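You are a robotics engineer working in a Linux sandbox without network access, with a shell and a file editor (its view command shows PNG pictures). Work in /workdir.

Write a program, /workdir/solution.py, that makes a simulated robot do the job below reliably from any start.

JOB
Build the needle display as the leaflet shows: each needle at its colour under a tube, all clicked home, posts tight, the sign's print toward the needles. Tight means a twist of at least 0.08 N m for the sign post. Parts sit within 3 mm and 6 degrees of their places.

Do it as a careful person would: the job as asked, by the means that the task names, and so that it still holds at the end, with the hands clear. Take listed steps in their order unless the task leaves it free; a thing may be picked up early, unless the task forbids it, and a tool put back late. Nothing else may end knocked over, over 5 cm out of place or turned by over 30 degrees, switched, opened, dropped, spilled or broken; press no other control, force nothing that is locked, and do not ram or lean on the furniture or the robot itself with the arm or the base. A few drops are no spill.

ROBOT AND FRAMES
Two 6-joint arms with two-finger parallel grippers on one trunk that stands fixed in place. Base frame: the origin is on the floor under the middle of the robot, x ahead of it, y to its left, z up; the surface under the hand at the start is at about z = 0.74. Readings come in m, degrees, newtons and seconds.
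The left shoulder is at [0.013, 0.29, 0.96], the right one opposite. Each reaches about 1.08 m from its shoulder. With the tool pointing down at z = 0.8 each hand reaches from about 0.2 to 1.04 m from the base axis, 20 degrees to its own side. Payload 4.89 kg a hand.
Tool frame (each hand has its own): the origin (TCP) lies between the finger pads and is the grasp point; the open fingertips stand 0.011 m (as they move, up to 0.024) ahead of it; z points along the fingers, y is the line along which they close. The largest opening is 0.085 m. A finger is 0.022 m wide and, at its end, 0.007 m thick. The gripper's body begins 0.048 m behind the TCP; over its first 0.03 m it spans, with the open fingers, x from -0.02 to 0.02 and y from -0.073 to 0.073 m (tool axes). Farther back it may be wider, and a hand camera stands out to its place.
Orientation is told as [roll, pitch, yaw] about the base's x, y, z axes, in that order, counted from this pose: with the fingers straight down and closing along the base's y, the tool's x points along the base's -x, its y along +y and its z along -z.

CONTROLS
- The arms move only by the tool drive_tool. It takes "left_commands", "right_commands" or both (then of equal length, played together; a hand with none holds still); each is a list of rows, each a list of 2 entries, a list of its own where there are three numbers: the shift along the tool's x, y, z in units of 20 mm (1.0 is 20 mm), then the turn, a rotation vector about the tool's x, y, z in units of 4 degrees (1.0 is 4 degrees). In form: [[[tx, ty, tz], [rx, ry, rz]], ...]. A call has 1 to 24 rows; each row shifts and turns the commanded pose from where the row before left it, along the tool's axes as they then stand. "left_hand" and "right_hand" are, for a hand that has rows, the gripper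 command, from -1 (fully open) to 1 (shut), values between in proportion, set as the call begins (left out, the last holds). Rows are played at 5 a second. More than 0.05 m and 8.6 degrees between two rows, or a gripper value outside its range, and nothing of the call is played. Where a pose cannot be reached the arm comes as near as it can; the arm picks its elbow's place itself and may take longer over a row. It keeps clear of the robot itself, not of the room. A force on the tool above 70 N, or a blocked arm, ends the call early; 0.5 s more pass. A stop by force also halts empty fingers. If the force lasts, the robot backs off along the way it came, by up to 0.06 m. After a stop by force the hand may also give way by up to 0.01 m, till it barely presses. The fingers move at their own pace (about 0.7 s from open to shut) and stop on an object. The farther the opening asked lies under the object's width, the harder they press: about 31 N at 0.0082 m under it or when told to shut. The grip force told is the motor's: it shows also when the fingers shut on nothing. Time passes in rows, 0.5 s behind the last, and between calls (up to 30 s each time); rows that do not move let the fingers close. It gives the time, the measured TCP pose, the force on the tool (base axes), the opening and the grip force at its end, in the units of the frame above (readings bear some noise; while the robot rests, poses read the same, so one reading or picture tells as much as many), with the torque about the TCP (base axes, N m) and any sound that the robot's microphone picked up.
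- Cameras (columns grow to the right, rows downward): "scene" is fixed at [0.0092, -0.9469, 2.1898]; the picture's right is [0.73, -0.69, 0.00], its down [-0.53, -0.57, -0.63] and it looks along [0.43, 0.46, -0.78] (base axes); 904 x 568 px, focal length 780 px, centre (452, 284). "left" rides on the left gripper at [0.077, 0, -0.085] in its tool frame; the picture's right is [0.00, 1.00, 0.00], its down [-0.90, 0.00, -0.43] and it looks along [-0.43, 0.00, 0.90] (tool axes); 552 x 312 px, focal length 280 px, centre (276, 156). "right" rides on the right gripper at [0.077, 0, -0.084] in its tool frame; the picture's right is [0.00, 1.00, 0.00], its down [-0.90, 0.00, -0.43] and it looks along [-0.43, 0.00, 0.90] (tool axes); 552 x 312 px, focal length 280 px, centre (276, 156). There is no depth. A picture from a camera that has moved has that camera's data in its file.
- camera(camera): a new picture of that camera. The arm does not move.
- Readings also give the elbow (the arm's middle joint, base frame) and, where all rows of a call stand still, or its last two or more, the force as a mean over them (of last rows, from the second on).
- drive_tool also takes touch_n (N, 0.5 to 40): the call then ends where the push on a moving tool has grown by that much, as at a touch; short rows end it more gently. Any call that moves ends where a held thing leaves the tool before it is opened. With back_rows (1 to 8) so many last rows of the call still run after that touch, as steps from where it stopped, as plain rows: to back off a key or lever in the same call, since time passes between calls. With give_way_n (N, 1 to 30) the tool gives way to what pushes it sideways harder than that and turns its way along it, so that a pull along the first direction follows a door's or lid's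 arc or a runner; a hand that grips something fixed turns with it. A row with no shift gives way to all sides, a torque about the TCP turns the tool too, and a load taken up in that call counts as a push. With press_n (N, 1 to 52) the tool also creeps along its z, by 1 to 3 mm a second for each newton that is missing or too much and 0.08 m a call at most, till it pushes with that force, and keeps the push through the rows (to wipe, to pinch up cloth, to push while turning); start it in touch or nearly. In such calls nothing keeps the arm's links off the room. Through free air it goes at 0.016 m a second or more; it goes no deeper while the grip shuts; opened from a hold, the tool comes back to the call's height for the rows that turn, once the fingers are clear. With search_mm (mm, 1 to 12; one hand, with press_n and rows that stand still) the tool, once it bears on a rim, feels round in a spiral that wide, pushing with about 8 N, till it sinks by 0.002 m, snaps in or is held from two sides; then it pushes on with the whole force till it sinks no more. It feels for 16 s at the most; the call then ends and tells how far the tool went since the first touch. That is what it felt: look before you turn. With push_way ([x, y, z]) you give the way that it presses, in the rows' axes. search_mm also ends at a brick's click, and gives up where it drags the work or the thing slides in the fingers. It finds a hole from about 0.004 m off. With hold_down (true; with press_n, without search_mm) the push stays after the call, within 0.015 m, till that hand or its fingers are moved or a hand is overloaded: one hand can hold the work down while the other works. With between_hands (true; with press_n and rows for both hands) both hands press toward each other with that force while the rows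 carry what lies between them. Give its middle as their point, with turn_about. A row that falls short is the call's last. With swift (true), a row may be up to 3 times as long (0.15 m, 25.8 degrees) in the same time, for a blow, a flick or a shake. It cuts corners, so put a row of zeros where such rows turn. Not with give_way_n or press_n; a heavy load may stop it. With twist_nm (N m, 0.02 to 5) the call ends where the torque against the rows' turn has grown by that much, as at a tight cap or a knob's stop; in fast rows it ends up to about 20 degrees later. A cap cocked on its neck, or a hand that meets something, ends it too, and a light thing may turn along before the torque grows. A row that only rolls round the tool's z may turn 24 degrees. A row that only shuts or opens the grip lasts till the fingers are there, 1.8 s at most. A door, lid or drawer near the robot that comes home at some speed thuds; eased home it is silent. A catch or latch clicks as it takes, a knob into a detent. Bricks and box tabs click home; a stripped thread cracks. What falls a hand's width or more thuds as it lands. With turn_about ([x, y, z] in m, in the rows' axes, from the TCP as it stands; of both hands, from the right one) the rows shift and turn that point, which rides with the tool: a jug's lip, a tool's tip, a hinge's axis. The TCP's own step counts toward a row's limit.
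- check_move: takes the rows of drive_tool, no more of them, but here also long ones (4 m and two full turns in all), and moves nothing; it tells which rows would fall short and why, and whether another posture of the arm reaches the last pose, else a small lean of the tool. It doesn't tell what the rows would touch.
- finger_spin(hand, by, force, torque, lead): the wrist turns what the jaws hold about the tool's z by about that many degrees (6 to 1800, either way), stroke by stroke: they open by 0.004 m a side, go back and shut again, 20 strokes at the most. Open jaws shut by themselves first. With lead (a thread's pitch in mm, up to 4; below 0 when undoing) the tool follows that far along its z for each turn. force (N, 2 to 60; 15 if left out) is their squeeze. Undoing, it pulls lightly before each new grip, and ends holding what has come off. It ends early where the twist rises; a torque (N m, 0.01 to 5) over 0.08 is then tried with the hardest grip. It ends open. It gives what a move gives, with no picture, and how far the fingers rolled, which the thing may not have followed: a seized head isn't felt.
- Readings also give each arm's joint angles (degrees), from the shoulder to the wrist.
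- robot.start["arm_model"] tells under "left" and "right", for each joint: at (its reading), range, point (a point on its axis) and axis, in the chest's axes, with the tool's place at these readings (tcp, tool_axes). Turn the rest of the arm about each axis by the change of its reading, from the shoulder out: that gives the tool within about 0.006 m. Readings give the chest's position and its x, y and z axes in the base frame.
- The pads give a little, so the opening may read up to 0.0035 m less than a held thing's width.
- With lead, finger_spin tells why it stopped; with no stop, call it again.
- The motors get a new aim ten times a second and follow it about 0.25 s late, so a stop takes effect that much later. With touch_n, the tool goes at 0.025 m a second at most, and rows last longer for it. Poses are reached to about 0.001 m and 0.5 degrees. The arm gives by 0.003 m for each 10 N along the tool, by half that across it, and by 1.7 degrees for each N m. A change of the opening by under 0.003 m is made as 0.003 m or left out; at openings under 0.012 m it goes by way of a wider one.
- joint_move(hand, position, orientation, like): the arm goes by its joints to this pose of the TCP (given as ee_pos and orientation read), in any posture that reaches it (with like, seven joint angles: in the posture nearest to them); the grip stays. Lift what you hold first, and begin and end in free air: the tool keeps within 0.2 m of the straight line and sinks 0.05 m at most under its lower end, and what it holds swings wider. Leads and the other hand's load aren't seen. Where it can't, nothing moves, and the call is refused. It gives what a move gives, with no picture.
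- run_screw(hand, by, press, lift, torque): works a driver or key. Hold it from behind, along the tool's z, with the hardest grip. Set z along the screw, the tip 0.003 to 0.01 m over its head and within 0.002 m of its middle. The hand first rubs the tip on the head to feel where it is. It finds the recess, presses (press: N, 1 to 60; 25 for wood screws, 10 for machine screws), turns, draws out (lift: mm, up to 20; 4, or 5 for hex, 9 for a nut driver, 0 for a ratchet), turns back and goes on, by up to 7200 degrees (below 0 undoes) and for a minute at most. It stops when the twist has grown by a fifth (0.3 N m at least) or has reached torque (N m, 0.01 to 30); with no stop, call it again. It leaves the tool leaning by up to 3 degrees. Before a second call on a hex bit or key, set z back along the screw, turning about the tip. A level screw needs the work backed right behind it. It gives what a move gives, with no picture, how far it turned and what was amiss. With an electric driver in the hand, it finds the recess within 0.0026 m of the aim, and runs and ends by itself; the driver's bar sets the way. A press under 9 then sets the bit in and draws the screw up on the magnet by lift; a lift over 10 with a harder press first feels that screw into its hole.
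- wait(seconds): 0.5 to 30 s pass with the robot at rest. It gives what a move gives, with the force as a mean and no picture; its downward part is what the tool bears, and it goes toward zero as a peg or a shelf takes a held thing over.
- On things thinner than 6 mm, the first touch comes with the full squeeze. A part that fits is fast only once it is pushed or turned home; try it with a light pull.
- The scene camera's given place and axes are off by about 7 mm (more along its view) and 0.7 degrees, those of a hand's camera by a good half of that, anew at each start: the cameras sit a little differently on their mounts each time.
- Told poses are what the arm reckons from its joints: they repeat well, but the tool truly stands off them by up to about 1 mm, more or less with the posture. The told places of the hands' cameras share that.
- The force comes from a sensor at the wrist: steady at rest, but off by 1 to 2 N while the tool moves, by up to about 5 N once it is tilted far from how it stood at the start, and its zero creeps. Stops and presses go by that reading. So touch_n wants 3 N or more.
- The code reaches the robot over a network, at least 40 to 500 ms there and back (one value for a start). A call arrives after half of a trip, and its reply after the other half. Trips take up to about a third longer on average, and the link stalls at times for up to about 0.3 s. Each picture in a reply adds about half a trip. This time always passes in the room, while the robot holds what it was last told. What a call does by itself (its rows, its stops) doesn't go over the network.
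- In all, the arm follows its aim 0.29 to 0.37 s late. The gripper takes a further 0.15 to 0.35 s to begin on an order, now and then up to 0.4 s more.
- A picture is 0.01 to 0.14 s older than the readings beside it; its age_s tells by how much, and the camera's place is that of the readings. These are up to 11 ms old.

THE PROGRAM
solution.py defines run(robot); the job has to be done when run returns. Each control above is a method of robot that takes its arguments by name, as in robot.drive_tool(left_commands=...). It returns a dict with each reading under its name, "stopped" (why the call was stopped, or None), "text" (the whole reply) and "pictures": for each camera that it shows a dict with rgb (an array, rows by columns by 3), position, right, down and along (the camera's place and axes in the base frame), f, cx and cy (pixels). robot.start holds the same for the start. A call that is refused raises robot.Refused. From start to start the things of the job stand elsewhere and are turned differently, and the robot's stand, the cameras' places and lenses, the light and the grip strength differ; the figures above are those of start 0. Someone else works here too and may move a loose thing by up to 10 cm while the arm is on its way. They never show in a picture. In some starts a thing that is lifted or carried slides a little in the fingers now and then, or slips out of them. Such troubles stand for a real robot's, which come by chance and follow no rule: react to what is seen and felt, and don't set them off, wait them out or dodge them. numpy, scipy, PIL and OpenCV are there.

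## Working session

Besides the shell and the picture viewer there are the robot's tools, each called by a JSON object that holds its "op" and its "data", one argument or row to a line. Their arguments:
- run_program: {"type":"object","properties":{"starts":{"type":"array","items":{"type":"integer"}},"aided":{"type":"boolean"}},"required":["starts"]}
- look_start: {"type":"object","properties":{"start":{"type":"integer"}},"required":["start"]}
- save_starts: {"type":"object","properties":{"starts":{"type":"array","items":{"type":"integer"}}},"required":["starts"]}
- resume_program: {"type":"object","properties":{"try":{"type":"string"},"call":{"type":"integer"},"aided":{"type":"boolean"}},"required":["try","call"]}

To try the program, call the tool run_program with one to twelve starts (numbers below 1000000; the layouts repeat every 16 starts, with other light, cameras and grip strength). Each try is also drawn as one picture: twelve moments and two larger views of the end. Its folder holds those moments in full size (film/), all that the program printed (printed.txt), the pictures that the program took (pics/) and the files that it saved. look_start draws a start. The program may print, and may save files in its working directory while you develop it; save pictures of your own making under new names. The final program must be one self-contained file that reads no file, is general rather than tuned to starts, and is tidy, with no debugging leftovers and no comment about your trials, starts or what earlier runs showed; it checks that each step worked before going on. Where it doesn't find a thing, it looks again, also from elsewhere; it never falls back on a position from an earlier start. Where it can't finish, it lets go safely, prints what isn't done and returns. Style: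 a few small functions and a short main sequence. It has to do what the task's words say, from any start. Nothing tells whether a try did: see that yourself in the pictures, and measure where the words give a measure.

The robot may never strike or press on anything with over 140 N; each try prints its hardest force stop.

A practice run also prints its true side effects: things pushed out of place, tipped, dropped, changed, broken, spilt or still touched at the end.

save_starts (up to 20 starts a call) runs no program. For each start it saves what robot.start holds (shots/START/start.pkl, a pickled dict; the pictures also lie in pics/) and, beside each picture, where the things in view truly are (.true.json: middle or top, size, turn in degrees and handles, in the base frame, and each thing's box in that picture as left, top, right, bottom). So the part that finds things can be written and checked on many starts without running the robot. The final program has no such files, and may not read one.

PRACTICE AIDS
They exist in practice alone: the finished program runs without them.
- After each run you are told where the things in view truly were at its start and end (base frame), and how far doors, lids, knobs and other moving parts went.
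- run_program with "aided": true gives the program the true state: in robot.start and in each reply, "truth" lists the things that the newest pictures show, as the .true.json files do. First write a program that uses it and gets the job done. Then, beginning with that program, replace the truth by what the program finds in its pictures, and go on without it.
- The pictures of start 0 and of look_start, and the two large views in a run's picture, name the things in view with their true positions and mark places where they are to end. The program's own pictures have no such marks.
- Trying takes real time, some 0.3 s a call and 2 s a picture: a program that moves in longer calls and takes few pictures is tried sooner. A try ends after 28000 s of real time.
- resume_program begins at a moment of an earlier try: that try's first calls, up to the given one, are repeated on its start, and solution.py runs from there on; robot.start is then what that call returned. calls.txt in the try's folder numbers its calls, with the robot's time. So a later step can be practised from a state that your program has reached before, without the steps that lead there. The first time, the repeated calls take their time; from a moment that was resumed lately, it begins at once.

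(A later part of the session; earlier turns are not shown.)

```bash
cd /workdir && cat src/h_pick.py src/i_job.py
```

```text
# ---------------------------------------------------------------- planning a move

ROOMY, TIGHT = 0.008, -0.002
WIDE, NARROW = 0.009, 0.006     # the play with which the fingers come down on a part, and leave it
EASY_POSTURE = np.array([0, 30, 75, 105, 90, 0])

# How a part is handled: the height of the fingertips on it when it stands and when it lies, the height
# from which the hand comes straight down, and the heights and widths at which it can be held just to shift it.
Handling = collections.namedtuple('Handling', 'standing lying rise holds')
HANDLING = {'tube': Handling(0.053, 0.042, 0.075, [(0.033, 0.022), (0.012, 0.022), (0.054, 0.022)]),
            'post': Handling(0.08, 0.08, 0.055, [(0.057, 0.016), (0.025, 0.016), (0.09, 0.016)]),
            'sign': Handling(0.02, None, 0.035, []),
            **dict.fromkeys(COLOURS, Handling(0.008, 0.013, 0.06, [(0.013, 0.012), (0.006, 0.012), (0.046, 0.0028)]))}

# A grasp is the tool's pose in the part's frame; the goal is where the action is to leave the part.
Grasp = collections.namedtuple('Grasp', 'pose width')
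Plan = collections.namedtuple('Plan', 'merit action arm part grasp goal')


def best(options):
    return max(options, key=lambda option: option[0], default=(-np.inf, None))


def grasp_on(width, height, lean, depth, corner=0, flip=0):
    """A grasp with the fingertips' middle, or a corner, at this height and that deep beyond a part's axis."""
    return Grasp(shift(depth, 0, height) @ turn('y', -lean) @ DOWN
                 @ shift(0.011 * corner, 0, -tip_reach(width)) @ turn('z', flip), width)


def spun(grasp, angle):
    return grasp._replace(pose=turn('z', angle) @ grasp.pose)


def seating_grasps(part):
    """The grasps from which a part can go straight to its seat."""
    handling, radius = HANDLING[part.kind], part.shape.radius
    width = 2 * radius
    if part.kind == 'sign':
        return [spun(grasp_on(width, handling.standing, lean, 0.005, 0, flip), side) for side in (90, -90)
                for lean, flip in ((10, 0), (25, 0), (10, 180), (25, 180), (35, 180), (45, 180)) if part.standing]
    if part.standing:
        return [grasp_on(width, handling.standing, lean, 0.003) for lean in (15, 25, 35, 45)]
    return [grasp_on(width, handling.lying, lean, radius - 0.0024, 1) for lean in (45, 38, 52)]


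def carrying_grasps(part):
    """The grasps from above by which a lying part can be laid down elsewhere, each with how insecure it is."""
    radius = HANDLING[part.kind].holds[0][1] / 2
    bites = [(radius - 0.003, 0), (0.004, 0), (0.0035, 20), (0.0035, -20), (0.0016, 10), (0.0016, -10)]
    for (height, width), (lean, corner), (depth, roll), flip in itertools.product(
            HANDLING[part.kind].holds, ((90, 0), (90, 0.7), (90, -0.7), (65, 1), (115, -1)), bites, (0, 180)):
        yield spun(grasp_on(width, height, lean, depth, corner, flip), roll), (depth < 0.002) + (width < 0.005)
    if part.kind != 'post':
        length = part.shape.length
        for side, flip in itertools.product((0, 0.6, -0.6), (90, -90)):
            ends = grasp_on(length, length / 2, 90, min(0.005, radius - 0.0025))
            yield Grasp(ends.pose @ turn('z', flip) @ shift(0.011 * side, 0, 0), length), 2 * (part.kind != 'tube')


def access(arm, part_pose, kind, grasp, play, things):
    """How good a grasp is to come straight down to: the room on the way, less a little for an awkward posture."""
    pose, opening = part_pose @ grasp.pose, grasp.width + play
    angles = arm.joints(pose)
    gap = room(arm, [angles], opening, things)
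    if gap < TIGHT:
        return -np.inf
    way = [arm.joints(raised(pose, z)) for z in np.linspace(0.006, HANDLING[kind].rise + 0.004, 5)]
    gap = min(ROOMY, gap + 0.006 * (gap > 0.0005), room(arm, way, opening, things))
    return gap - 6e-6 * np.abs(angles - EASY_POSTURE).sum() if gap > TIGHT else -np.inf


def direct_plans(bench, arm, parts, seat):
    """The ways for an arm to take one of these parts straight to the seat."""
    seat, goals = bench.base @ seat, {}
    for part in parts:
        things = bench.things(part)
        for k, grasp in enumerate(seating_grasps(part)):
            merit, angle = best((access(arm, part.pose, part.kind, spun(grasp, angle), WIDE, things), angle)
                                for angle in (part.spins if part.standing else [0]))
            if merit == -np.inf:
                continue
            if (part.standing, k) not in goals:
                goals[part.standing, k] = best((access(arm, seat, part.kind, spun(grasp, end), NARROW, things), end)
                                               for end in part.spins)
            goal_merit, end = goals[part.standing, k]
            yield Plan(np.dot(sorted([merit, goal_merit]), [0.9, 0.1]), insert, arm, part, spun(grasp, angle),
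                       inverse(bench.base) @ seat @ turn('z', end - angle))


def resting_places(bench, arm, kind, standing):
    """Poses on bare table in which a part has room all round, and can be taken from to its seat."""
    inland = ndimage.distance_transform_edt(ndimage.binary_closing(bench.bare, iterations=2)) * CELL
    points, things, shape = GRID[::8, ::8][inland[::8, ::8] > 0.035], bench.things(), SHAPES[kind]
    cost = (np.linalg.norm(apply(arm.mirror, points) - [0.74, -0.25, TABLE], axis=1)
            - 12 * np.minimum(gap_to(things, points), 0.075))
    stance = np.eye(4) if standing else shift(-shape.length / 2, 0, shape.radius) @ turn('y', 90)
    parts = [Thing(kind, shift(x, y, TABLE) @ turn('z', yaw) @ stance)
             for x, y, _ in points[np.argsort(cost)[:12:4]] for yaw in range(0, 360, 30)]
    return [part.pose for part in parts if gap_to(things, apply(part.pose, shape.points)).min() > 0.008
            and access(arm, part.pose, kind, seating_grasps(part)[0], WIDE, things) > 0.005]


def detour_plans(bench, arm, parts, _):
    """The ways for an arm to lay one of these parts down where it is easier to take."""
    lying = [part for part in parts if not part.standing and part.kind != 'sign']
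    ways = [(access(arm, part.pose, part.kind, grasp, WIDE, things) - 0.001 * risk
             - bench.doubt(part.pose @ grasp.pose), part, grasp)
            for part in lying for things in [bench.things(part)] for grasp, risk in carrying_grasps(part)]
    ways = sorted((way for way in ways if way[0] > -np.inf), key=lambda way: -way[0])[:6]
    places = resting_places(bench, arm, lying[0].kind, False) if ways else []
    for merit, part, grasp in ways:
        goal_merit, goal = best((access(arm, pose, part.kind, grasp, NARROW, bench.things(part)), pose)
                                for pose in places)
        yield Plan(min(merit, goal_merit) - 0.003, lay_down, arm, part, grasp, goal)


def elbow_room(part, pose, things):
    """The gap that the fingers would find on both sides of a lying part at the best of its holds."""
    fingers = np.array([[[-0.002, side * (width / 2 + 0.011), height + z] for side in (1, -1) for z in (-0.01, 0.01)]
                        for height, width in HANDLING[part.kind].holds])
    return min(0.008, max(gap_to(things, apply(pose, points)).min() for points in fingers))


def drag_plans(bench, arm, parts, _):
    """The ways for the shut fingers to drag one of these parts clear of what it lies against."""
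    for part in parts:
        things, holds = bench.things(part), HANDLING[part.kind].holds
        if part.standing or not holds:
            continue
        spine = np.linspace(0, part.shape.length, 12)[:, None] * UP
        now, snug = elbow_room(part, part.pose, things), gap_to(things, apply(part.pose, spine)).min()
        pulls = [np.array([0, across, ahead]) for across in (0, 0.005, -0.005) for ahead in (0, 0.02, -0.02, 0.04, -0.04)]
        gain, pull = best((elbow_room(part, part.pose @ shift(pull), things) - now - 0.01 * np.linalg.norm(pull), pull)
                          for pull in pulls if all(gap_to(things, apply(part.pose, spine + t * pull)).min()
                                                   > min(snug, 0.006) - 0.0015 for t in (0.25, 0.5, 0.75, 1)))
        height, width = holds[0]
        for lean, corner, flip, side in itertools.product((90, 70, 110), (0,), (0, 90, 180, 270), (0, 0.007, -0.007)):
            if gain < 0.001 or lean != 90 and flip % 180 or side and not flip % 180:
                continue
            touch = grasp_on(0, height - 0.003, lean, -width / 2, np.sign(90 - lean), flip)
            touch = touch._replace(pose=shift(0, side, 0) @ touch.pose)
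            merit = min(access(arm, part.pose @ shift(t * pull), part.kind, touch, 0, things) for t in (0, 1))
            yield Plan(min(merit - 0.002, 0.1 * merit - 0.002), drag, arm, part, touch, part.pose @ shift(pull))


def choose(bench, names):
    """The best next move towards filling one of these seats, and that seat's name."""
    firsts = {SEATS[name][0]: name for name in names[::-1]}
    options = []
    for families in ((direct_plans, detour_plans), (drag_plans,)):
        for name in sorted(firsts.values(), key=names.index):
            kind, seat = SEATS[name]
            parts = [part for part in bench.loose if part.kind == kind]
            for arm, family in itertools.product(bench.arms_for(parts[0].anchor) if parts else [], families):
                options += [(plan.merit - bench.doubt(plan.part.pose @ plan.grasp.pose), plan, name)
                            for plan in family(bench, arm, parts, seat) if plan.merit > -np.inf]
                if best(options)[0] > 0.002:
                    return best(options)[1:]
    if not options:
        raise Trouble('no part for the %s is to be seen, or to be got at' % names[0])
    return best(options)[1:]


# ---------------------------------------------------------------- picking up and putting down

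def feel_to(arm, pose, force=4):
    """Moves slowly until something is touched; gives the distance that was left."""
    for _ in range(2):
        if not arm.move(pose, 0.005, touch_n=force) or apart(arm.pose, pose)[0] < 0.014:
            break
    return apart(arm.pose, pose)[0]


def find_base(bench, arm, seat):
    """Measures the base's place anew from the labels by a seat."""
    for distance, heading in ((0.2, 0), (0.3, 30), (0.36, -30)):
        point = apply(bench.base, [0.01, np.clip(seat[1, 3], -0.09, 0.09), 0])
        view = look_at(bench, arm, point, distance, heading, 10)
        labels = find_labels(view)
        if len(labels) > 3:
            bench.base = rough_base(view, labels)
            return
    raise Trouble('the base is not where it was')


def look_closely(bench, plan):
    """Fits the part's pose to a view from the side and to one from over the grasp; tells if the plan still holds."""
    arm, part, before, tool = plan.arm, plan.part, plan.part.pose, plan.part.pose @ plan.grasp.pose
    across = (tool if part.standing else part.pose)[:3, 1]
    heading = (np.degrees(np.arctan2(across[1], across[0])) + 90) % 180 - 90
    middle = apply(part.pose, part.shape.length / 2 * UP)
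    views = [look_at(bench, arm, middle, 0.28 if part.kind == 'sign' else 0.2, heading, 20)]
    travel(bench, arm, raised(tool, HANDLING[part.kind].rise), plan.grasp.width + WIDE)
    views.append(arm.look())
    (fit_sign if part.kind == 'sign' else fit_rod)(part, views)
    if part.score < 0.9 * LEAST_SCORE[part.kind]:
        raise Trouble('a part is not where it was')
    return near(before, part.pose, 0.006, 8)


def reach_down(bench, arm, tool, rise):
    """Lowers the fingers straight down to a pose, feeling for anything in their way."""
    bench.tried.append(tool)
    arm.settle(raised(tool, rise))
    if feel_to(arm, tool) > 0.003:
        raise Trouble('the fingers met something on their way down')


def pick_up(bench, plan):
    arm, part = plan.arm, plan.part
    tool, rise = part.pose @ plan.grasp.pose, HANDLING[part.kind].rise
    reach_down(bench, arm, tool, rise)
    held = Thing(part.kind, inverse(arm.pose) @ part.pose)
    held.pose[1, 3] = inverse(plan.grasp.pose)[1, 3]
    arm.grip(0)
    if abs(arm.opening - plan.grasp.width) > 0.004:
        raise Trouble('the fingers did not get hold of a part')
    arm.held = held
    bench.loose.remove(part)
    if part.kind in COLOURS and part.standing:
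        bench.pegs.append(Thing('peg', part.pose))
    arm.drive([raised(tool, z) for z in (0.003, 0.008, 0.016, 0.03, rise)])


def let_go(arm):
    """Opens the fingers a little and leaves upwards."""
    rise = HANDLING[arm.held.kind].rise
    arm.held = None
    arm.grip(arm.opening + NARROW)
    arm.move(raised(arm.pose, rise), 0.015)


def set_down(bench, arm, goal):
    tool, kind = goal @ inverse(arm.held.pose), arm.held.kind
    travel(bench, arm, raised(tool, HANDLING[kind].rise))
    arm.settle(raised(tool, HANDLING[kind].rise))
    feel_to(arm, raised(tool, -0.008), 3)
    bench.loose.append(Thing(kind, goal))
    let_go(arm)


def lay_down(bench, plan, _):
    pick_up(bench, plan)
    set_down(bench, plan.arm, plan.goal)


def put_aside(bench, arm):
    """Sets what an arm holds down on bare table, upright or lying as the grasp allows."""
    part, grasp = arm.held, Grasp(inverse(arm.held.pose), arm.opening)
    for standing in (True, False):
        for pose, angle in itertools.product(resting_places(bench, arm, part.kind, standing), part.spins):
            if access(arm, pose, part.kind, spun(grasp, angle), NARROW, bench.things()) > 0.003:
                return set_down(bench, arm, pose @ turn('z', angle))
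    raise Trouble('there is no room to put a part down')


def drag(bench, plan, _):
    """Bears lightly on a lying part with the shut fingers and pulls it along."""
    arm, part = plan.arm, plan.part
    tool, rise = part.pose @ plan.grasp.pose, HANDLING[part.kind].rise
    pull = (plan.goal - part.pose)[:3, 3]
    rolled = part.pose[:3, 1] * (pull @ part.pose[:3, 1])
    arm.grip(0)
    reach_down(bench, arm, raised(tool, 0.004), rise)
    arm.move(raised(tool, -0.006), 0.001, touch_n=3)
    pressed = raised(arm.pose, -0.002)
    arm.drive([pressed] + line(pressed, shift((pull + 0.8 * rolled) * [1, 1, 0]) @ pressed, 0.003))
    arm.move(raised(arm.pose, rise), 0.015)
    survey(bench, 0)


# ---------------------------------------------------------------- seating

def search(arm, force, width):
    """Bears the held part down lightly and feels round for the way in."""
    arm.drive([arm.pose] * 3, press_n=force, search_mm=width, push_way=list(arm.pose[:3, :3].T @ -UP))


def press(arm, force, _):
    arm.move(raised(arm.pose, -0.006 - YIELD * force), 0.0015, touch_n=force)


def push_home(arm, tool):
    """Lowers the held part into its seat, where the tool has this pose; tells if it got there."""
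    clicks = arm.held.kind not in ('post', 'sign')
    arm.settle(raised(tool, HANDLING[arm.held.kind].rise))
    unloaded, arm.clicked = arm.force, False
    feel_to(arm, raised(tool, -0.006))
    height = arm.pose[2, 3] - tool[2, 3]
    steps = [(press, 20, 0)] * int(height < 0.0035) + [(search, 20, 3), (press, 22, 0), (search, 24, 5), (press, 26, 0)]
    for step, force, width in steps if height < 0.024 else []:
        if arm.clicked if clicks else arm.pose[2, 3] - tool[2, 3] < 0.002:
            break
        step(arm, force if clicks else force / 2, width)
        arm.relax(unloaded)
    arm.relax(unloaded)
    return arm.clicked if clicks else arm.pose[2, 3] - tool[2, 3] < 0.0025


def insert(bench, plan, name):
    """Picks a part up and puts it into the seat of this name."""
    arm = plan.arm
    pick_up(bench, plan)
    for attempt in range(3):
        tool = bench.base @ plan.goal @ inverse(arm.held.pose)
        above = raised(tool, HANDLING[arm.held.kind].rise)
        travel(bench, arm, above)
        view = arm.look()
        if attempt or len(labels_in_place(view, label_candidates(view), bench.base, 0.005)) > 1:
            if push_home(arm, tool):
                bench.fitted[name] = SEATS[name]
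                return let_go(arm)
            arm.move(above, 0.005)
        find_base(bench, arm, plan.goal)
    raise Trouble('the %s did not go into its seat' % name)


def fill(bench, names):
    """Fills these seats, shifting parts first where they lie awkwardly."""
    for _ in range(5 * len(names) + 3):
        if not bench.lacking(names):
            return
        plan, name = choose(bench, bench.lacking(names))
        if plan.action is insert:
            find_base(bench, plan.arm, plan.goal)
        if look_closely(bench, plan):
            plan.action(bench, plan, name)
    raise Trouble('the parts do not stay where they are seen')


# ---------------------------------------------------------------- tightening

PITCH, TWIST, POST_WIDTH = 0.001, 0.15, 0.016


def stroke(post, lean, start, sweep):
    """The tool poses of one clockwise stroke on a post."""
    grasp = grasp_on(POST_WIDTH, 0.08, lean, 0.01 * np.sin(np.radians(lean)))
    return [post @ shift(0, 0, -PITCH * angle / 360) @ spun(grasp, start - angle).pose
            for angle in range(0, sweep + 1, 8)]


def best_stroke(bench, arm, post):
    """The most upright and longest stroke that the arm has reach and room for."""
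    things = [thing for thing in bench.things() if not near(thing.pose, post, 0.001, 1)]
    for lean, sweep, start in itertools.product((0, 10, 20, 30), (192, 120), range(-180, 180, 15)):
        way = stroke(post, lean, start, sweep)
        postures = [arm.joints(pose) for pose in way + [raised(way[0], HANDLING['post'].rise)]]
        if room(arm, postures, POST_WIDTH + WIDE, things) > 0.004 and np.abs(np.diff(postures[:-1], axis=0)).max() < 20:
            return way
    raise Trouble('there is no room to turn a post')


def tighten(bench, name):
    """Screws a post in, stroke by stroke, until it resists from the start of a stroke too."""
    seat, rise = SEATS[name][1], HANDLING['post'].rise
    arm = bench.arms_for(apply(bench.base, seat[:3, 3]))[0]
    find_base(bench, arm, seat)
    way, resisted = best_stroke(bench, arm, bench.base @ seat), False
    travel(bench, arm, raised(way[0], rise), POST_WIDTH + WIDE)
    reach_down(bench, arm, way[0], rise)
    for _ in range(24):
        arm.grip(0)
        if abs(arm.opening - POST_WIDTH) > 0.003:
            del bench.fitted[name]
            raise Trouble('the %s is not in its hole' % name)
        resisted, resisted_before = arm.drive(way[1:], twist_nm=TWIST), resisted
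        reached = np.argmin([apart(arm.pose, pose)[1] for pose in way])
        drift = (arm.pose - way[reached])[:3, 3] * [0.5, 0.5, 0]
        way = [shift(drift) @ pose for pose in way]
        arm.grip(POST_WIDTH + WIDE)
        if resisted and resisted_before and reached < 5:
            bench.tight.add(name)
            arm.move(raised(arm.pose, rise), 0.015)
            return
        arm.drive(way[reached:0:-2] + way[:1], swift=True)
    raise Trouble('the %s does not get tight' % name)


# ---------------------------------------------------------------- the job

STAGES = [list(SEATS)[:7], list(SEATS)[7:14], ['left post'], ['right post'], ['sign']]
SURVEY_HEADINGS = [0, 0, 35, -35, 0, 20, -20]       # one for each setback in a row without progress


def inspect(bench):
    """Looks the display over; a seat that turns out to be empty counts as not filled."""
    arm = max(bench.arms, key=lambda arm: arm.pose[0, 3])
    views = [look_at(bench, arm, apply(bench.base, [0.02, 0, 0.04]), 0.3, heading, 35) for heading in (-15, 15)]
    bench.base = best_base(views)
    shown = {name: Thing(kind, bench.base @ seat) for name, (kind, seat) in bench.fitted.items()
             if kind != 'post' and kind + ' tube' not in bench.fitted}
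    for name, part in shown.items():
        if scores(part.shape, [part.pose], views, 0.002)[0] < 0.2 or name == 'sign' and print_share(part, -1, views) < 0.25:
            del bench.fitted[name]
    if bench.lacking(shown):
        raise Trouble('not in place: ' + ', '.join(bench.lacking(shown)))


def build(bench):
    """Does what is left of the leaflet's steps, and takes the hands away."""
    for names in STAGES:
        fill(bench, names)
        if not names[0].endswith('post'):
            inspect(bench)
        elif names[0] not in bench.tight:
            tighten(bench, names[0])
    for arm in bench.arms:
        park(bench, arm)


def free_hand(bench, arm):
    """Leaves a hand empty and well above the table."""
    if not arm.held:
        arm.grip(arm.opening + NARROW)
    arm.move(raised(arm.pose, max(0, TABLE + 0.16 - arm.pose[2, 3])), 0.015)
    if arm.held:
        put_aside(bench, arm)


def worked(robot, step, *arguments):
    try:
        step(*arguments)
    except (Trouble, robot.Refused) as trouble:
        print('Setback: %s.' % trouble)
        return False
    return True


def run(robot):
    bench, setbacks, most = Bench(robot), 0, 0
    while setbacks < len(SURVEY_HEADINGS):
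        if worked(robot, survey, bench, SURVEY_HEADINGS[setbacks]) and worked(robot, build, bench):
            return
        for arm in bench.arms:
            worked(robot, free_hand, bench, arm)
        setbacks = 1 if len(bench.fitted) > most else setbacks + 1
        most = max(most, len(bench.fitted))
    loose_posts = [name + ' tight' for name in ('left post', 'right post') if name not in bench.tight]
    print('Not done:', ', '.join(bench.lacking() + loose_posts) or 'the last check')
```

```bash
cd /workdir && cat exp/debug.py && cat wb.py && cat v14.py v15.py && cat p2.py && cat off.py
```

```text
# ======== DEBUG (not in the final file)
import pickle, time, re
LOG=open('log.txt','w'); SHOTS=[]; STATE={'n':0}
def say(*a): print(*a,file=LOG,flush=True)
def r_(v,k=1000,d=1): return str(np.round(np.asarray(v,float)*k,d).tolist()).replace(' ','')
class Spy:
    def __init__(self,robot): self.r=robot; self.start=robot.start; self.Refused=robot.Refused
    def drive_tool(self,**k):
        STATE['n']+=1; STATE['reply']=r=self.r.drive_tool(**k); return r
    def camera(self,**k):
        STATE['n']+=1; STATE['shot']=r=self.r.camera(**k); return r
_drive=Arm.drive
def drive(self,poses,opening=None,**o):
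    try: return _drive(self,poses,opening,**o)
    finally:
        r=STATE['reply']; extra=[l for l in r['text'].split('\n') if not l.startswith(('left','right','chest','t:','stopped'))]
        st=(r['stopped'] or '').split(';')[0].replace('stopped in ','').replace('the force on the tool changed by as much as was asked','TOUCH').replace('it sank and bears again, or is held from two sides','SANK')
        if o and 'swift' not in o or st or extra or opening is not None and len(poses)==1:
            say('   #%d'%STATE['n'],self.side[0],'t%.0f'%r['t'],{k:v for k,v in o.items() if k!='push_way'} or ('grip',opening),'off',r_(self.pose[:3,3]-poses[-1][:3,3]),'%.1fdeg'%apart(self.pose,poses[-1])[1],'F',r_(self.force,1),'T',r_(r[self.side+'_wrist_torque'],1,2),'gap %.1f'%(self.opening*1000),re.sub(r' \(\w+ hand\)','',st),*[e.replace('tool went since the first touch','went') for e in extra])
Arm.drive=drive
_look=Arm.look
def look(self):
    v=_look(self); shot=STATE['shot']; p=shot['pictures'][self.side]; STATE['truth']=shot.get('truth') or []
    SHOTS.append(dict(n=STATE['n'],side=self.side,picture={k:p[k] for k in ('rgb','position','right','down','along','f','cx','cy')},pose=self.pose,opening=self.opening,truth=STATE['truth'],err=self.camera_error,grey=self.grey,held=self.held and (self.held.kind,self.held.pose),things=[(t.kind,t.pose,t.shape.pieces) for t in STATE['bench'].things()]))
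    if self.held: say('  held',vs_truth(self.held.kind,self.pose@self.held.pose))
    return v
Arm.look=look
def vs_truth(kind,pose):
    c=apply(pose,SHAPES[kind].length/2*UP); T=[t for t in STATE.get('truth',[]) if {'post':'sign post','sign':'header'}.get(kind,kind) in t['name']]
    if not T: return '(no truth)'
    t=min(T,key=lambda t:np.linalg.norm(c-t['centre']))
    return 'err %s tilt %.0f/%s'%(r_(c-t['centre'],d=0).replace('.0',''),np.degrees(np.arccos(np.clip(pose[2,2],-1,1))),t['tilt']) if np.linalg.norm(c-t['centre'])<.03 else '(no truth)'
def wrap(name,before=None,after=None):
    f=globals()[name]
    def g(*a,**k):
        m=before and before(*a,**k)
        try: r=f(*a,**k)
        except Trouble as e: say('  !! #%d'%STATE['n'],name,e); raise
        if after: after(r,m,*a,**k)
        return r
    g.__name__=name; globals()[name]=g
_init=Bench.__init__
def init(self,robot): _init(self,robot); STATE['bench']=self
Bench.__init__=init
def tilt_(T): return np.degrees(np.arccos(np.clip(-T[2,2],-1,1)))
def chosen(r,m,b,names):
    p,name=r
    say('#%d'%STATE['n'],'choose',name.replace(' ','_'),p.arm.side,p.action.__name__,'from',r_(p.part.anchor,d=0),'stand' if p.part.standing else 'lie','lean %.0f w %.0f merit %.1f'%(tilt_(p.grasp.pose),1000*p.grasp.width,1000*p.merit))
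wrap('survey',after=lambda r,m,b,*a:say('#%d survey'%STATE['n'],' '.join('%s%.0f'%(t.kind[:2],100*t.score)+('' if t.standing or t.kind=='tube' else '_'+r_(t.anchor,d=0).replace('.0','')) for t in b.loose),r_(b.base[:2,3])))
wrap('choose',after=chosen)
wrap('look_closely',lambda b,p:p.part.pose,lambda r,m,b,p:say('  close %.2f'%p.part.score,'moved',r_(p.part.pose[:3,3]-m[:3,3]),'%.1fdeg'%apart(m,p.part.pose)[1],vs_truth(p.part.kind,p.part.pose),'' if r else 'REPLAN'))
wrap('find_base',lambda b,a,s:b.base,lambda r,m,b,a,s:say('  base moved',r_((inverse(m)@b.base)[:2,3]),'yaw %.2f'%np.degrees(np.arctan2(b.base[1,0],b.base[0,0]))))
wrap('push_home',after=lambda r,m,a,tool:say('  home' if r else '  !! NOT HOME',r_(a.pose[:3,3]-tool[:3,3])))
wrap('best_stroke',after=lambda w,m,*a:say('  stroke lean %.0f rows %d'%(tilt_(w[0]),len(w))))
wrap('inspect',after=lambda r,m,b:say('  inspected'))
for _n in ('pick_up','lay_down','travel','tighten','look_at','insert','put_aside','fill','drag','park','free_hand'): wrap(_n)
_run=run
def run(robot):
    try: _run(Spy(robot))
    finally:
        pickle.dump(SHOTS,open('shots.pkl','wb')); print('cpu %.0f'%time.process_time())
from off import *
G=globals(); load_src(G)
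import sys,time
np.set_printoptions(precision=3,suppress=True,linewidth=170)
def load_bench(f,s):
    class Rb: start=pickle.load(open(f'shots/{s%16}/start.pkl','rb'))
    b=Bench(Rb); F,L,P,b.base,b.bare,b.fitted=pickle.load(open(f,'rb'))
    b.fixtures=[Thing(k,p,Shape(*pc) if k in('board','studs') else None) for k,p,pc in F]; b.loose=[Thing(*t) for t in L]; b.pegs=[Thing(*t) for t in P]
    return b
def why(arm,pose,opening,things):
    a=arm.joints(pose)
    if a is None: return 'unreach'
    tool,links=arm.skeleton(a); hand=hand_spheres(opening); links=np.vstack([np.linspace(*links[:2],6),links[2:]])
    S=np.concatenate([np.c_[apply(tool,hand[:,:3]),hand[:,3]],np.c_[links,np.full(len(links),.062)]])
    o=[((t.distance(S[:,:3])-S[:,3]).min(),t.kind,(t.distance(S[:,:3])-S[:,3]).argmin()) for t in things]+[((S[:,2]-TABLE-S[:,3]).min(),'table',(S[:,2]-S[:,3]).argmin())]
    return ' '.join('%s %.0f %s'%(k,1000*d,hand[i].round(3).tolist() if i<len(hand) else 'link%d'%(i-len(hand))) for d,k,i in sorted(o)[:3])
from wb import *
R=run_surveys(G,'runs/016_start45'); print([r[0] for r in R]); ims=[]
c=np.array([.971,.148,.748])
for k in (2,4):
    n,E,T,after=R[k]; V=[shot_view(G,e) for e in E]
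    print([t for t in T if 'post' in t['name']])
    others=[t for t in shot_view(G,after).things if t.kind!='post' or t.standing]
    print(spots(V,'steel',.008,[t for t in others if t.kind in('leaflet','sign')])[:10])
    vs=best_views(V,c,4)
    for yaw in (31,211):
        t=Thing('post',along(c,[np.cos(np.radians(yaw)),np.sin(np.radians(yaw)),0])@shift(0,0,-.06)); s0=scores(t.shape,[t.pose],vs); fit_rod(t,vs)
        print(yaw,s0,t.score,t.anchor,t.pose[:3,2],plausible(t,others),[[np.round(np.divide(*contrast(v,pn,e,t.pose[None],0,0)),2)[0].item() for v in vs] for pn,e in t.shape.rims if pn])
    for v in vs[:3]:
        u=np.int32(v.pixels(c))*2; im=draw(G,v,[],2)
        ims.append(cv2.copyMakeBorder(im,300,300,300,300,cv2.BORDER_CONSTANT)[u[1]+300-150:u[1]+300+150,u[0]+300-220:u[0]+300+220])
        print([round(float(v.sample(v.tint[...,k],c[None])[0]),2) for k in range(3)])
sheet('view/w.png',ims,3)
from wb import *
R=run_surveys(G,'runs/016_start45')
def prof(V,pose,zs):
    for v in best_views(V,apply(pose,.06*UP),4):
        P=apply(pose,zs[:,None]*UP); side=unit(np.cross(pose[:3,2],P-v.eye))
        pts=P[None]+side[None]*np.arange(-16,16.1,2)[:,None,None]/1000
        t=[np.nanmedian(v.sample(v.tint[...,k],pts),1) for k in range(3)]
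        print('  L',np.nan_to_num(100*t[2]).astype(int),'\n  C',np.nan_to_num(100*(t[0]+t[1])).astype(int))
c=np.array([.971,.148,.748]); pose=along(c,[np.cos(np.radians(31)),np.sin(np.radians(31)),0])@shift(0,0,-.06)
for k in (2,4):
    n,E,T,after=R[k]; V=[shot_view(G,e) for e in E]; print(n); prof(V,pose,np.linspace(.03,.1,20))
for s in (17,30,27):
    V,T=survey_views(G,s); p=[t for t in T if 'sign post' in t['name']][0]; print('standing',s); prof(V,shift(np.array(p['centre'])-.06*UP),np.linspace(.06,.1,20))
"""finder + planner on a recorded survey"""
from off import *
G=globals(); load_src(G)
import sys,time,re
np.set_printoptions(precision=3,suppress=True,linewidth=150)
def bench_from(d,k):
    n,E,T,after=run_surveys(G,'runs/'+d)[k]; s=int(d.split('start')[1])
    class Rb: start=pickle.load(open(f'shots/{s%16}/start.pkl','rb'))
    b=Bench(Rb); V=[shot_view(G,e) for e in E]; old=shot_view(G,after).things
    for name,(kind,seat) in SEATS.items():
        if any(t.kind==kind and near(t.pose,old[0].pose@shift(-.036,0,0)@seat,1e-6,1e-3) for t in old): b.fitted[name]=kind,seat
    b.pegs=[t for t in old if t.kind=='peg']
    for a in b.arms: a.camera_error=np.ones(6)
    G['sweep']=lambda b,a,h:[v for v in V if v.e['side']==a.side]
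    survey(b,0); return b,V,T
def show(p,name):
    return '%s %s %s m%.1f w%.0f tilt%.0f'%(name,p.action.__name__,p.arm.side[0],1000*p.merit,1000*p.grasp.width,np.degrees(np.arccos(-(p.part.pose@p.grasp.pose)[2,2])))
def play(b,stages):
    for names in stages:
        for _ in range(20):
            if not b.lacking(names): break
            t0=time.time()
            try: p,name=choose(b,b.lacking(names))
            except Trouble as e: print('   !!',e); return
            print('  ',show(p,name),'%.0fs'%(time.time()-t0),flush=True)
            if p.action is insert: b.loose.remove(p.part); b.fitted[name]=SEATS[name]
            else: p.part.pose=p.goal
if __name__=='__main__':
  for arg in sys.argv[1:]:
    d,k,st=arg.split(':'); t0=time.time(); b,V,T=bench_from(d,int(k))
    print(d,k,'%.0fs'%(time.time()-t0),' '.join('%s%.0f'%(t.kind[:2],100*t.score) for t in b.loose),[(t.kind,t.anchor) for t in b.loose if not t.standing and t.kind!='tube'])
    play(b,[STAGES[int(c)] for c in st])
"""offline helpers"""
import pickle,json,glob,types,numpy as np,cv2
def raw_views(s,side):
    """all pictures of this arm in order: list of dict(rgb,position,...)"""
    out=[]
    for f in sorted(glob.glob(f'sv/{s}/pics/*_{side}.json'))[1:]:
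        j=json.load(open(f)); j['rgb']=cv2.imread(f[:-5]+'.png')[...,::-1].copy(); out.append(j)
    return out
def truth(s): return pickle.load(open(f'sv/{s}/cal.pkl','rb'))['truth']
def all_truth(s):
    T=list(truth(s))
    for f in sorted(glob.glob(f'sv/{s}/[nt]*.pkl')):
        for t in pickle.load(open(f,'rb'))['truth'] or []:
            if not any(t['name']==u['name'] and np.linalg.norm(np.subtract(t['centre'],u['centre']))<.004 for u in T): T.append(t)
    return T
def load_src(g):
    for f in sorted(glob.glob('src/*.py')): exec(compile(open(f).read(),f,'exec'),g)
def fake_arm(g,side,err=None): return types.SimpleNamespace(side=side,grey=None,opening=.085,camera_error=np.zeros(6) if err is None else err,pose=None)
def mkview(g,p,arm):
    T=np.eye(4); T[:3,:3]=np.stack([p['right'],p['down'],p['along']],1); T[:3,3]=p['position']
    C=np.eye(4); C[:3,:3]=np.array([[0,1,0],[-.9014,0,-.4329],[-.4329,0,.9014]]).T; C[:3,3]=[.077,0,-.085]
    arm.pose=T@np.linalg.inv(C); return g['View'](p,arm)
def views_of(g,s,side):
    err,base=pickle.load(open('sv/cal.pkl','rb'))[s,side]; arm=fake_arm(g,side,err)
    return [mkview(g,p,arm) for p in raw_views(s,side)],base
def draw(g,v,things,scale=2):
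    im=cv2.resize(np.clip(v.rgb*170,0,255).astype(np.uint8)[...,::-1],None,fx=scale,fy=scale,interpolation=cv2.INTER_CUBIC)
    for t in things:
        e=g['apply'](np.linalg.inv(t.pose),v.eye)
        for paint,(p,st,a,b) in t.shape.rims:
            m=((p-e)*a).sum(1)*((p-e)*b).sum(1)<0
            for q,d in zip(p[m],st[m]):
                u=(v.pixels(g['apply'](t.pose,[q-d*.25,q+d*.25]))+.5)*scale-.5
                if np.abs(u).max()<4000: cv2.line(im,tuple(np.int32(u[0]*8)),tuple(np.int32(u[1]*8)),(0,255,0),1,cv2.LINE_AA,3)
    return im
def sheet(out,ims,cols):
    while len(ims)%cols: ims.append(np.zeros_like(ims[0]))
    cv2.imwrite(out,np.vstack([np.hstack(ims[i:i+cols]) for i in range(0,len(ims),cols)]))
def survey_views(g,s):
    d=pickle.load(open(f'ns/{s}/survey.pkl','rb')); arms={k:fake_arm(g,k,e) for k,e in d['err'].items()}; V=[]
    for e in d['log'][:d['n']]:
        a=arms[e['side']]; a.pose=e['pose']; a.opening=e['opening']; V.append(g['View'](e['picture'],a))
    T=list(d['truth'])
    for e in d['log']:
        for t in e['truth'] or []:
            if not any(t['name']==u['name'] and np.linalg.norm(np.subtract(t['centre'],u['centre']))<.004 for u in T): T.append(t)
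    return V,T
def shot_view(g,e):
    a=fake_arm(g,e['side'],e['err']); a.pose=e['pose']; a.opening=e['opening']; a.grey=e['grey']; v=g['View'](e['picture'],a)
    v.things=[g['Thing'](k,p,g['Shape'](*pc) if k in('board','studs') else None) for k,p,pc in e['things']]
    v.held=e['held'] and g['Thing'](e['held'][0],e['pose']@e['held'][1]); v.e=e; return v
def run_surveys(g,d):
    """[(n, views, truth, fitted kinds)] for each finished survey of a run"""
    import re
    S=pickle.load(open(d+'/shots.pkl','rb')); out=[]
    for n in [int(m[1]) for m in re.finditer(r'^#(\d+) survey',open(d+'/log.txt').read(),re.M)]:
        E=[e for e in S if e['n']<=n][-18 if out else -24:]
        for e in E: e['err']=[f['err'] for f in S if f['side']==e['side']][-1]
        T=[]
        for e in E:
            for t in e['truth']:
                if not any(t['name']==u['name'] and np.linalg.norm(np.subtract(t['centre'],u['centre']))<.004 for u in T): T.append(t)
        after=([e for e in S if e['n']>n] or [E[-1]])[0]
        out.append((n,E,T,after))
    return out
```

```bash
cd /workdir && ls runs | tail -40 && cat brief.py
```

```text
010_start6
010_start7
011_start10
011_start11
011_start12
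011_start13
011_start14
011_start15
011_start8
011_start9
012_start0
013_start17
013_start18
013_start20
013_start24
013_start25
013_start26
013_start27
013_start29
013_start30
013_start31
014_start31
015_start32
015_start34
015_start37
015_start40
015_start41
015_start45
016_start33
016_start34
016_start35
016_start36
016_start37
016_start38
016_start39
016_start41
016_start42
016_start43
016_start44
016_start45
import sys,re
for d in sys.argv[1:]:
    print('==',d); out=[]; last=''
    for l in open(d+'/log.txt'):
        l=l.rstrip()
        m=re.match(r'#(\d+) choose (\w+) (\w+) (\w+) from (\S+) (\w+) lean (\d+) w (\d+) merit (\S+)',l)
        if m:
            nm=m[2].split('_'); out.append('\n#%s %s %s%s%s m%s'%(m[1],nm[0][:2]+nm[-1][0].upper(),m[3][0].upper(),'~w'+m[8]+':' if m[4]=='lay_down' else 'DRAG' if m[4]=='drag' else '|' if m[6]=='stand' else '_',m[7],m[9])); continue
        m=re.search(r'close (\S+) .*?(err (\S+)|no truth)',l)
        if m: out.append('c%s%s%s'%(m[1][1:],m[3] or '','RE' if 'REPLAN' in l else '')); continue
        m=re.search(r'held err (\S+) tilt (\d+)/(\d+)',l)
        if m: out.append('h%s%s'%(m[1],'' if abs(int(m[2])-int(m[3]))<3 else '/%s'%m[3])); continue
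        m=re.search(r'base moved \[(\S+),(\S+)\]',l)
        if m and max(abs(float(m[1])),abs(float(m[2])))>2.9: out.append('B[%s,%s]'%(m[1],m[2]))
        m=re.match(r"\s+#(\d+) \w t\d+ (\{.*?\}) off \[(\S+),(\S+),(\S+)\] (\S+)deg F \[(\S+),(\S+),(\S+)\].*gap (\S+)(.*)",l)
        if m:
            o=eval(m[2]); t=m[11]; c='*' if 'snap' in t else ''
            if 'search_mm' in o: out.append('S%s%s%s'%('' if 'SANK' in t else '?',m[5],c))
            elif 'twist_nm' in o: out.append('T%s'%(re.search(r'row (\d+)',t)[1] if 'row' in t else '.'))
            elif o.get('touch_n',0)>8: out.append('P%s%s'%('' if 'TOUCH' in t else '?',c))
            elif 'TOUCH' in t: out.append('t%s%s'%(m[5],c))
            continue
        m=re.search(r'home (\S+)',l)
        if m: out.append('H'+m[1]); continue
        if '!!' in l:
            w=l.split(None,3)[-1]
            if w!=last: out.append('\n'+l.strip())
            last=w; continue
        if 'survey' in l: out.append('\n'+l); last=''
        if 'stroke' in l: out.append(l.strip())
    print(' '.join(out))
```

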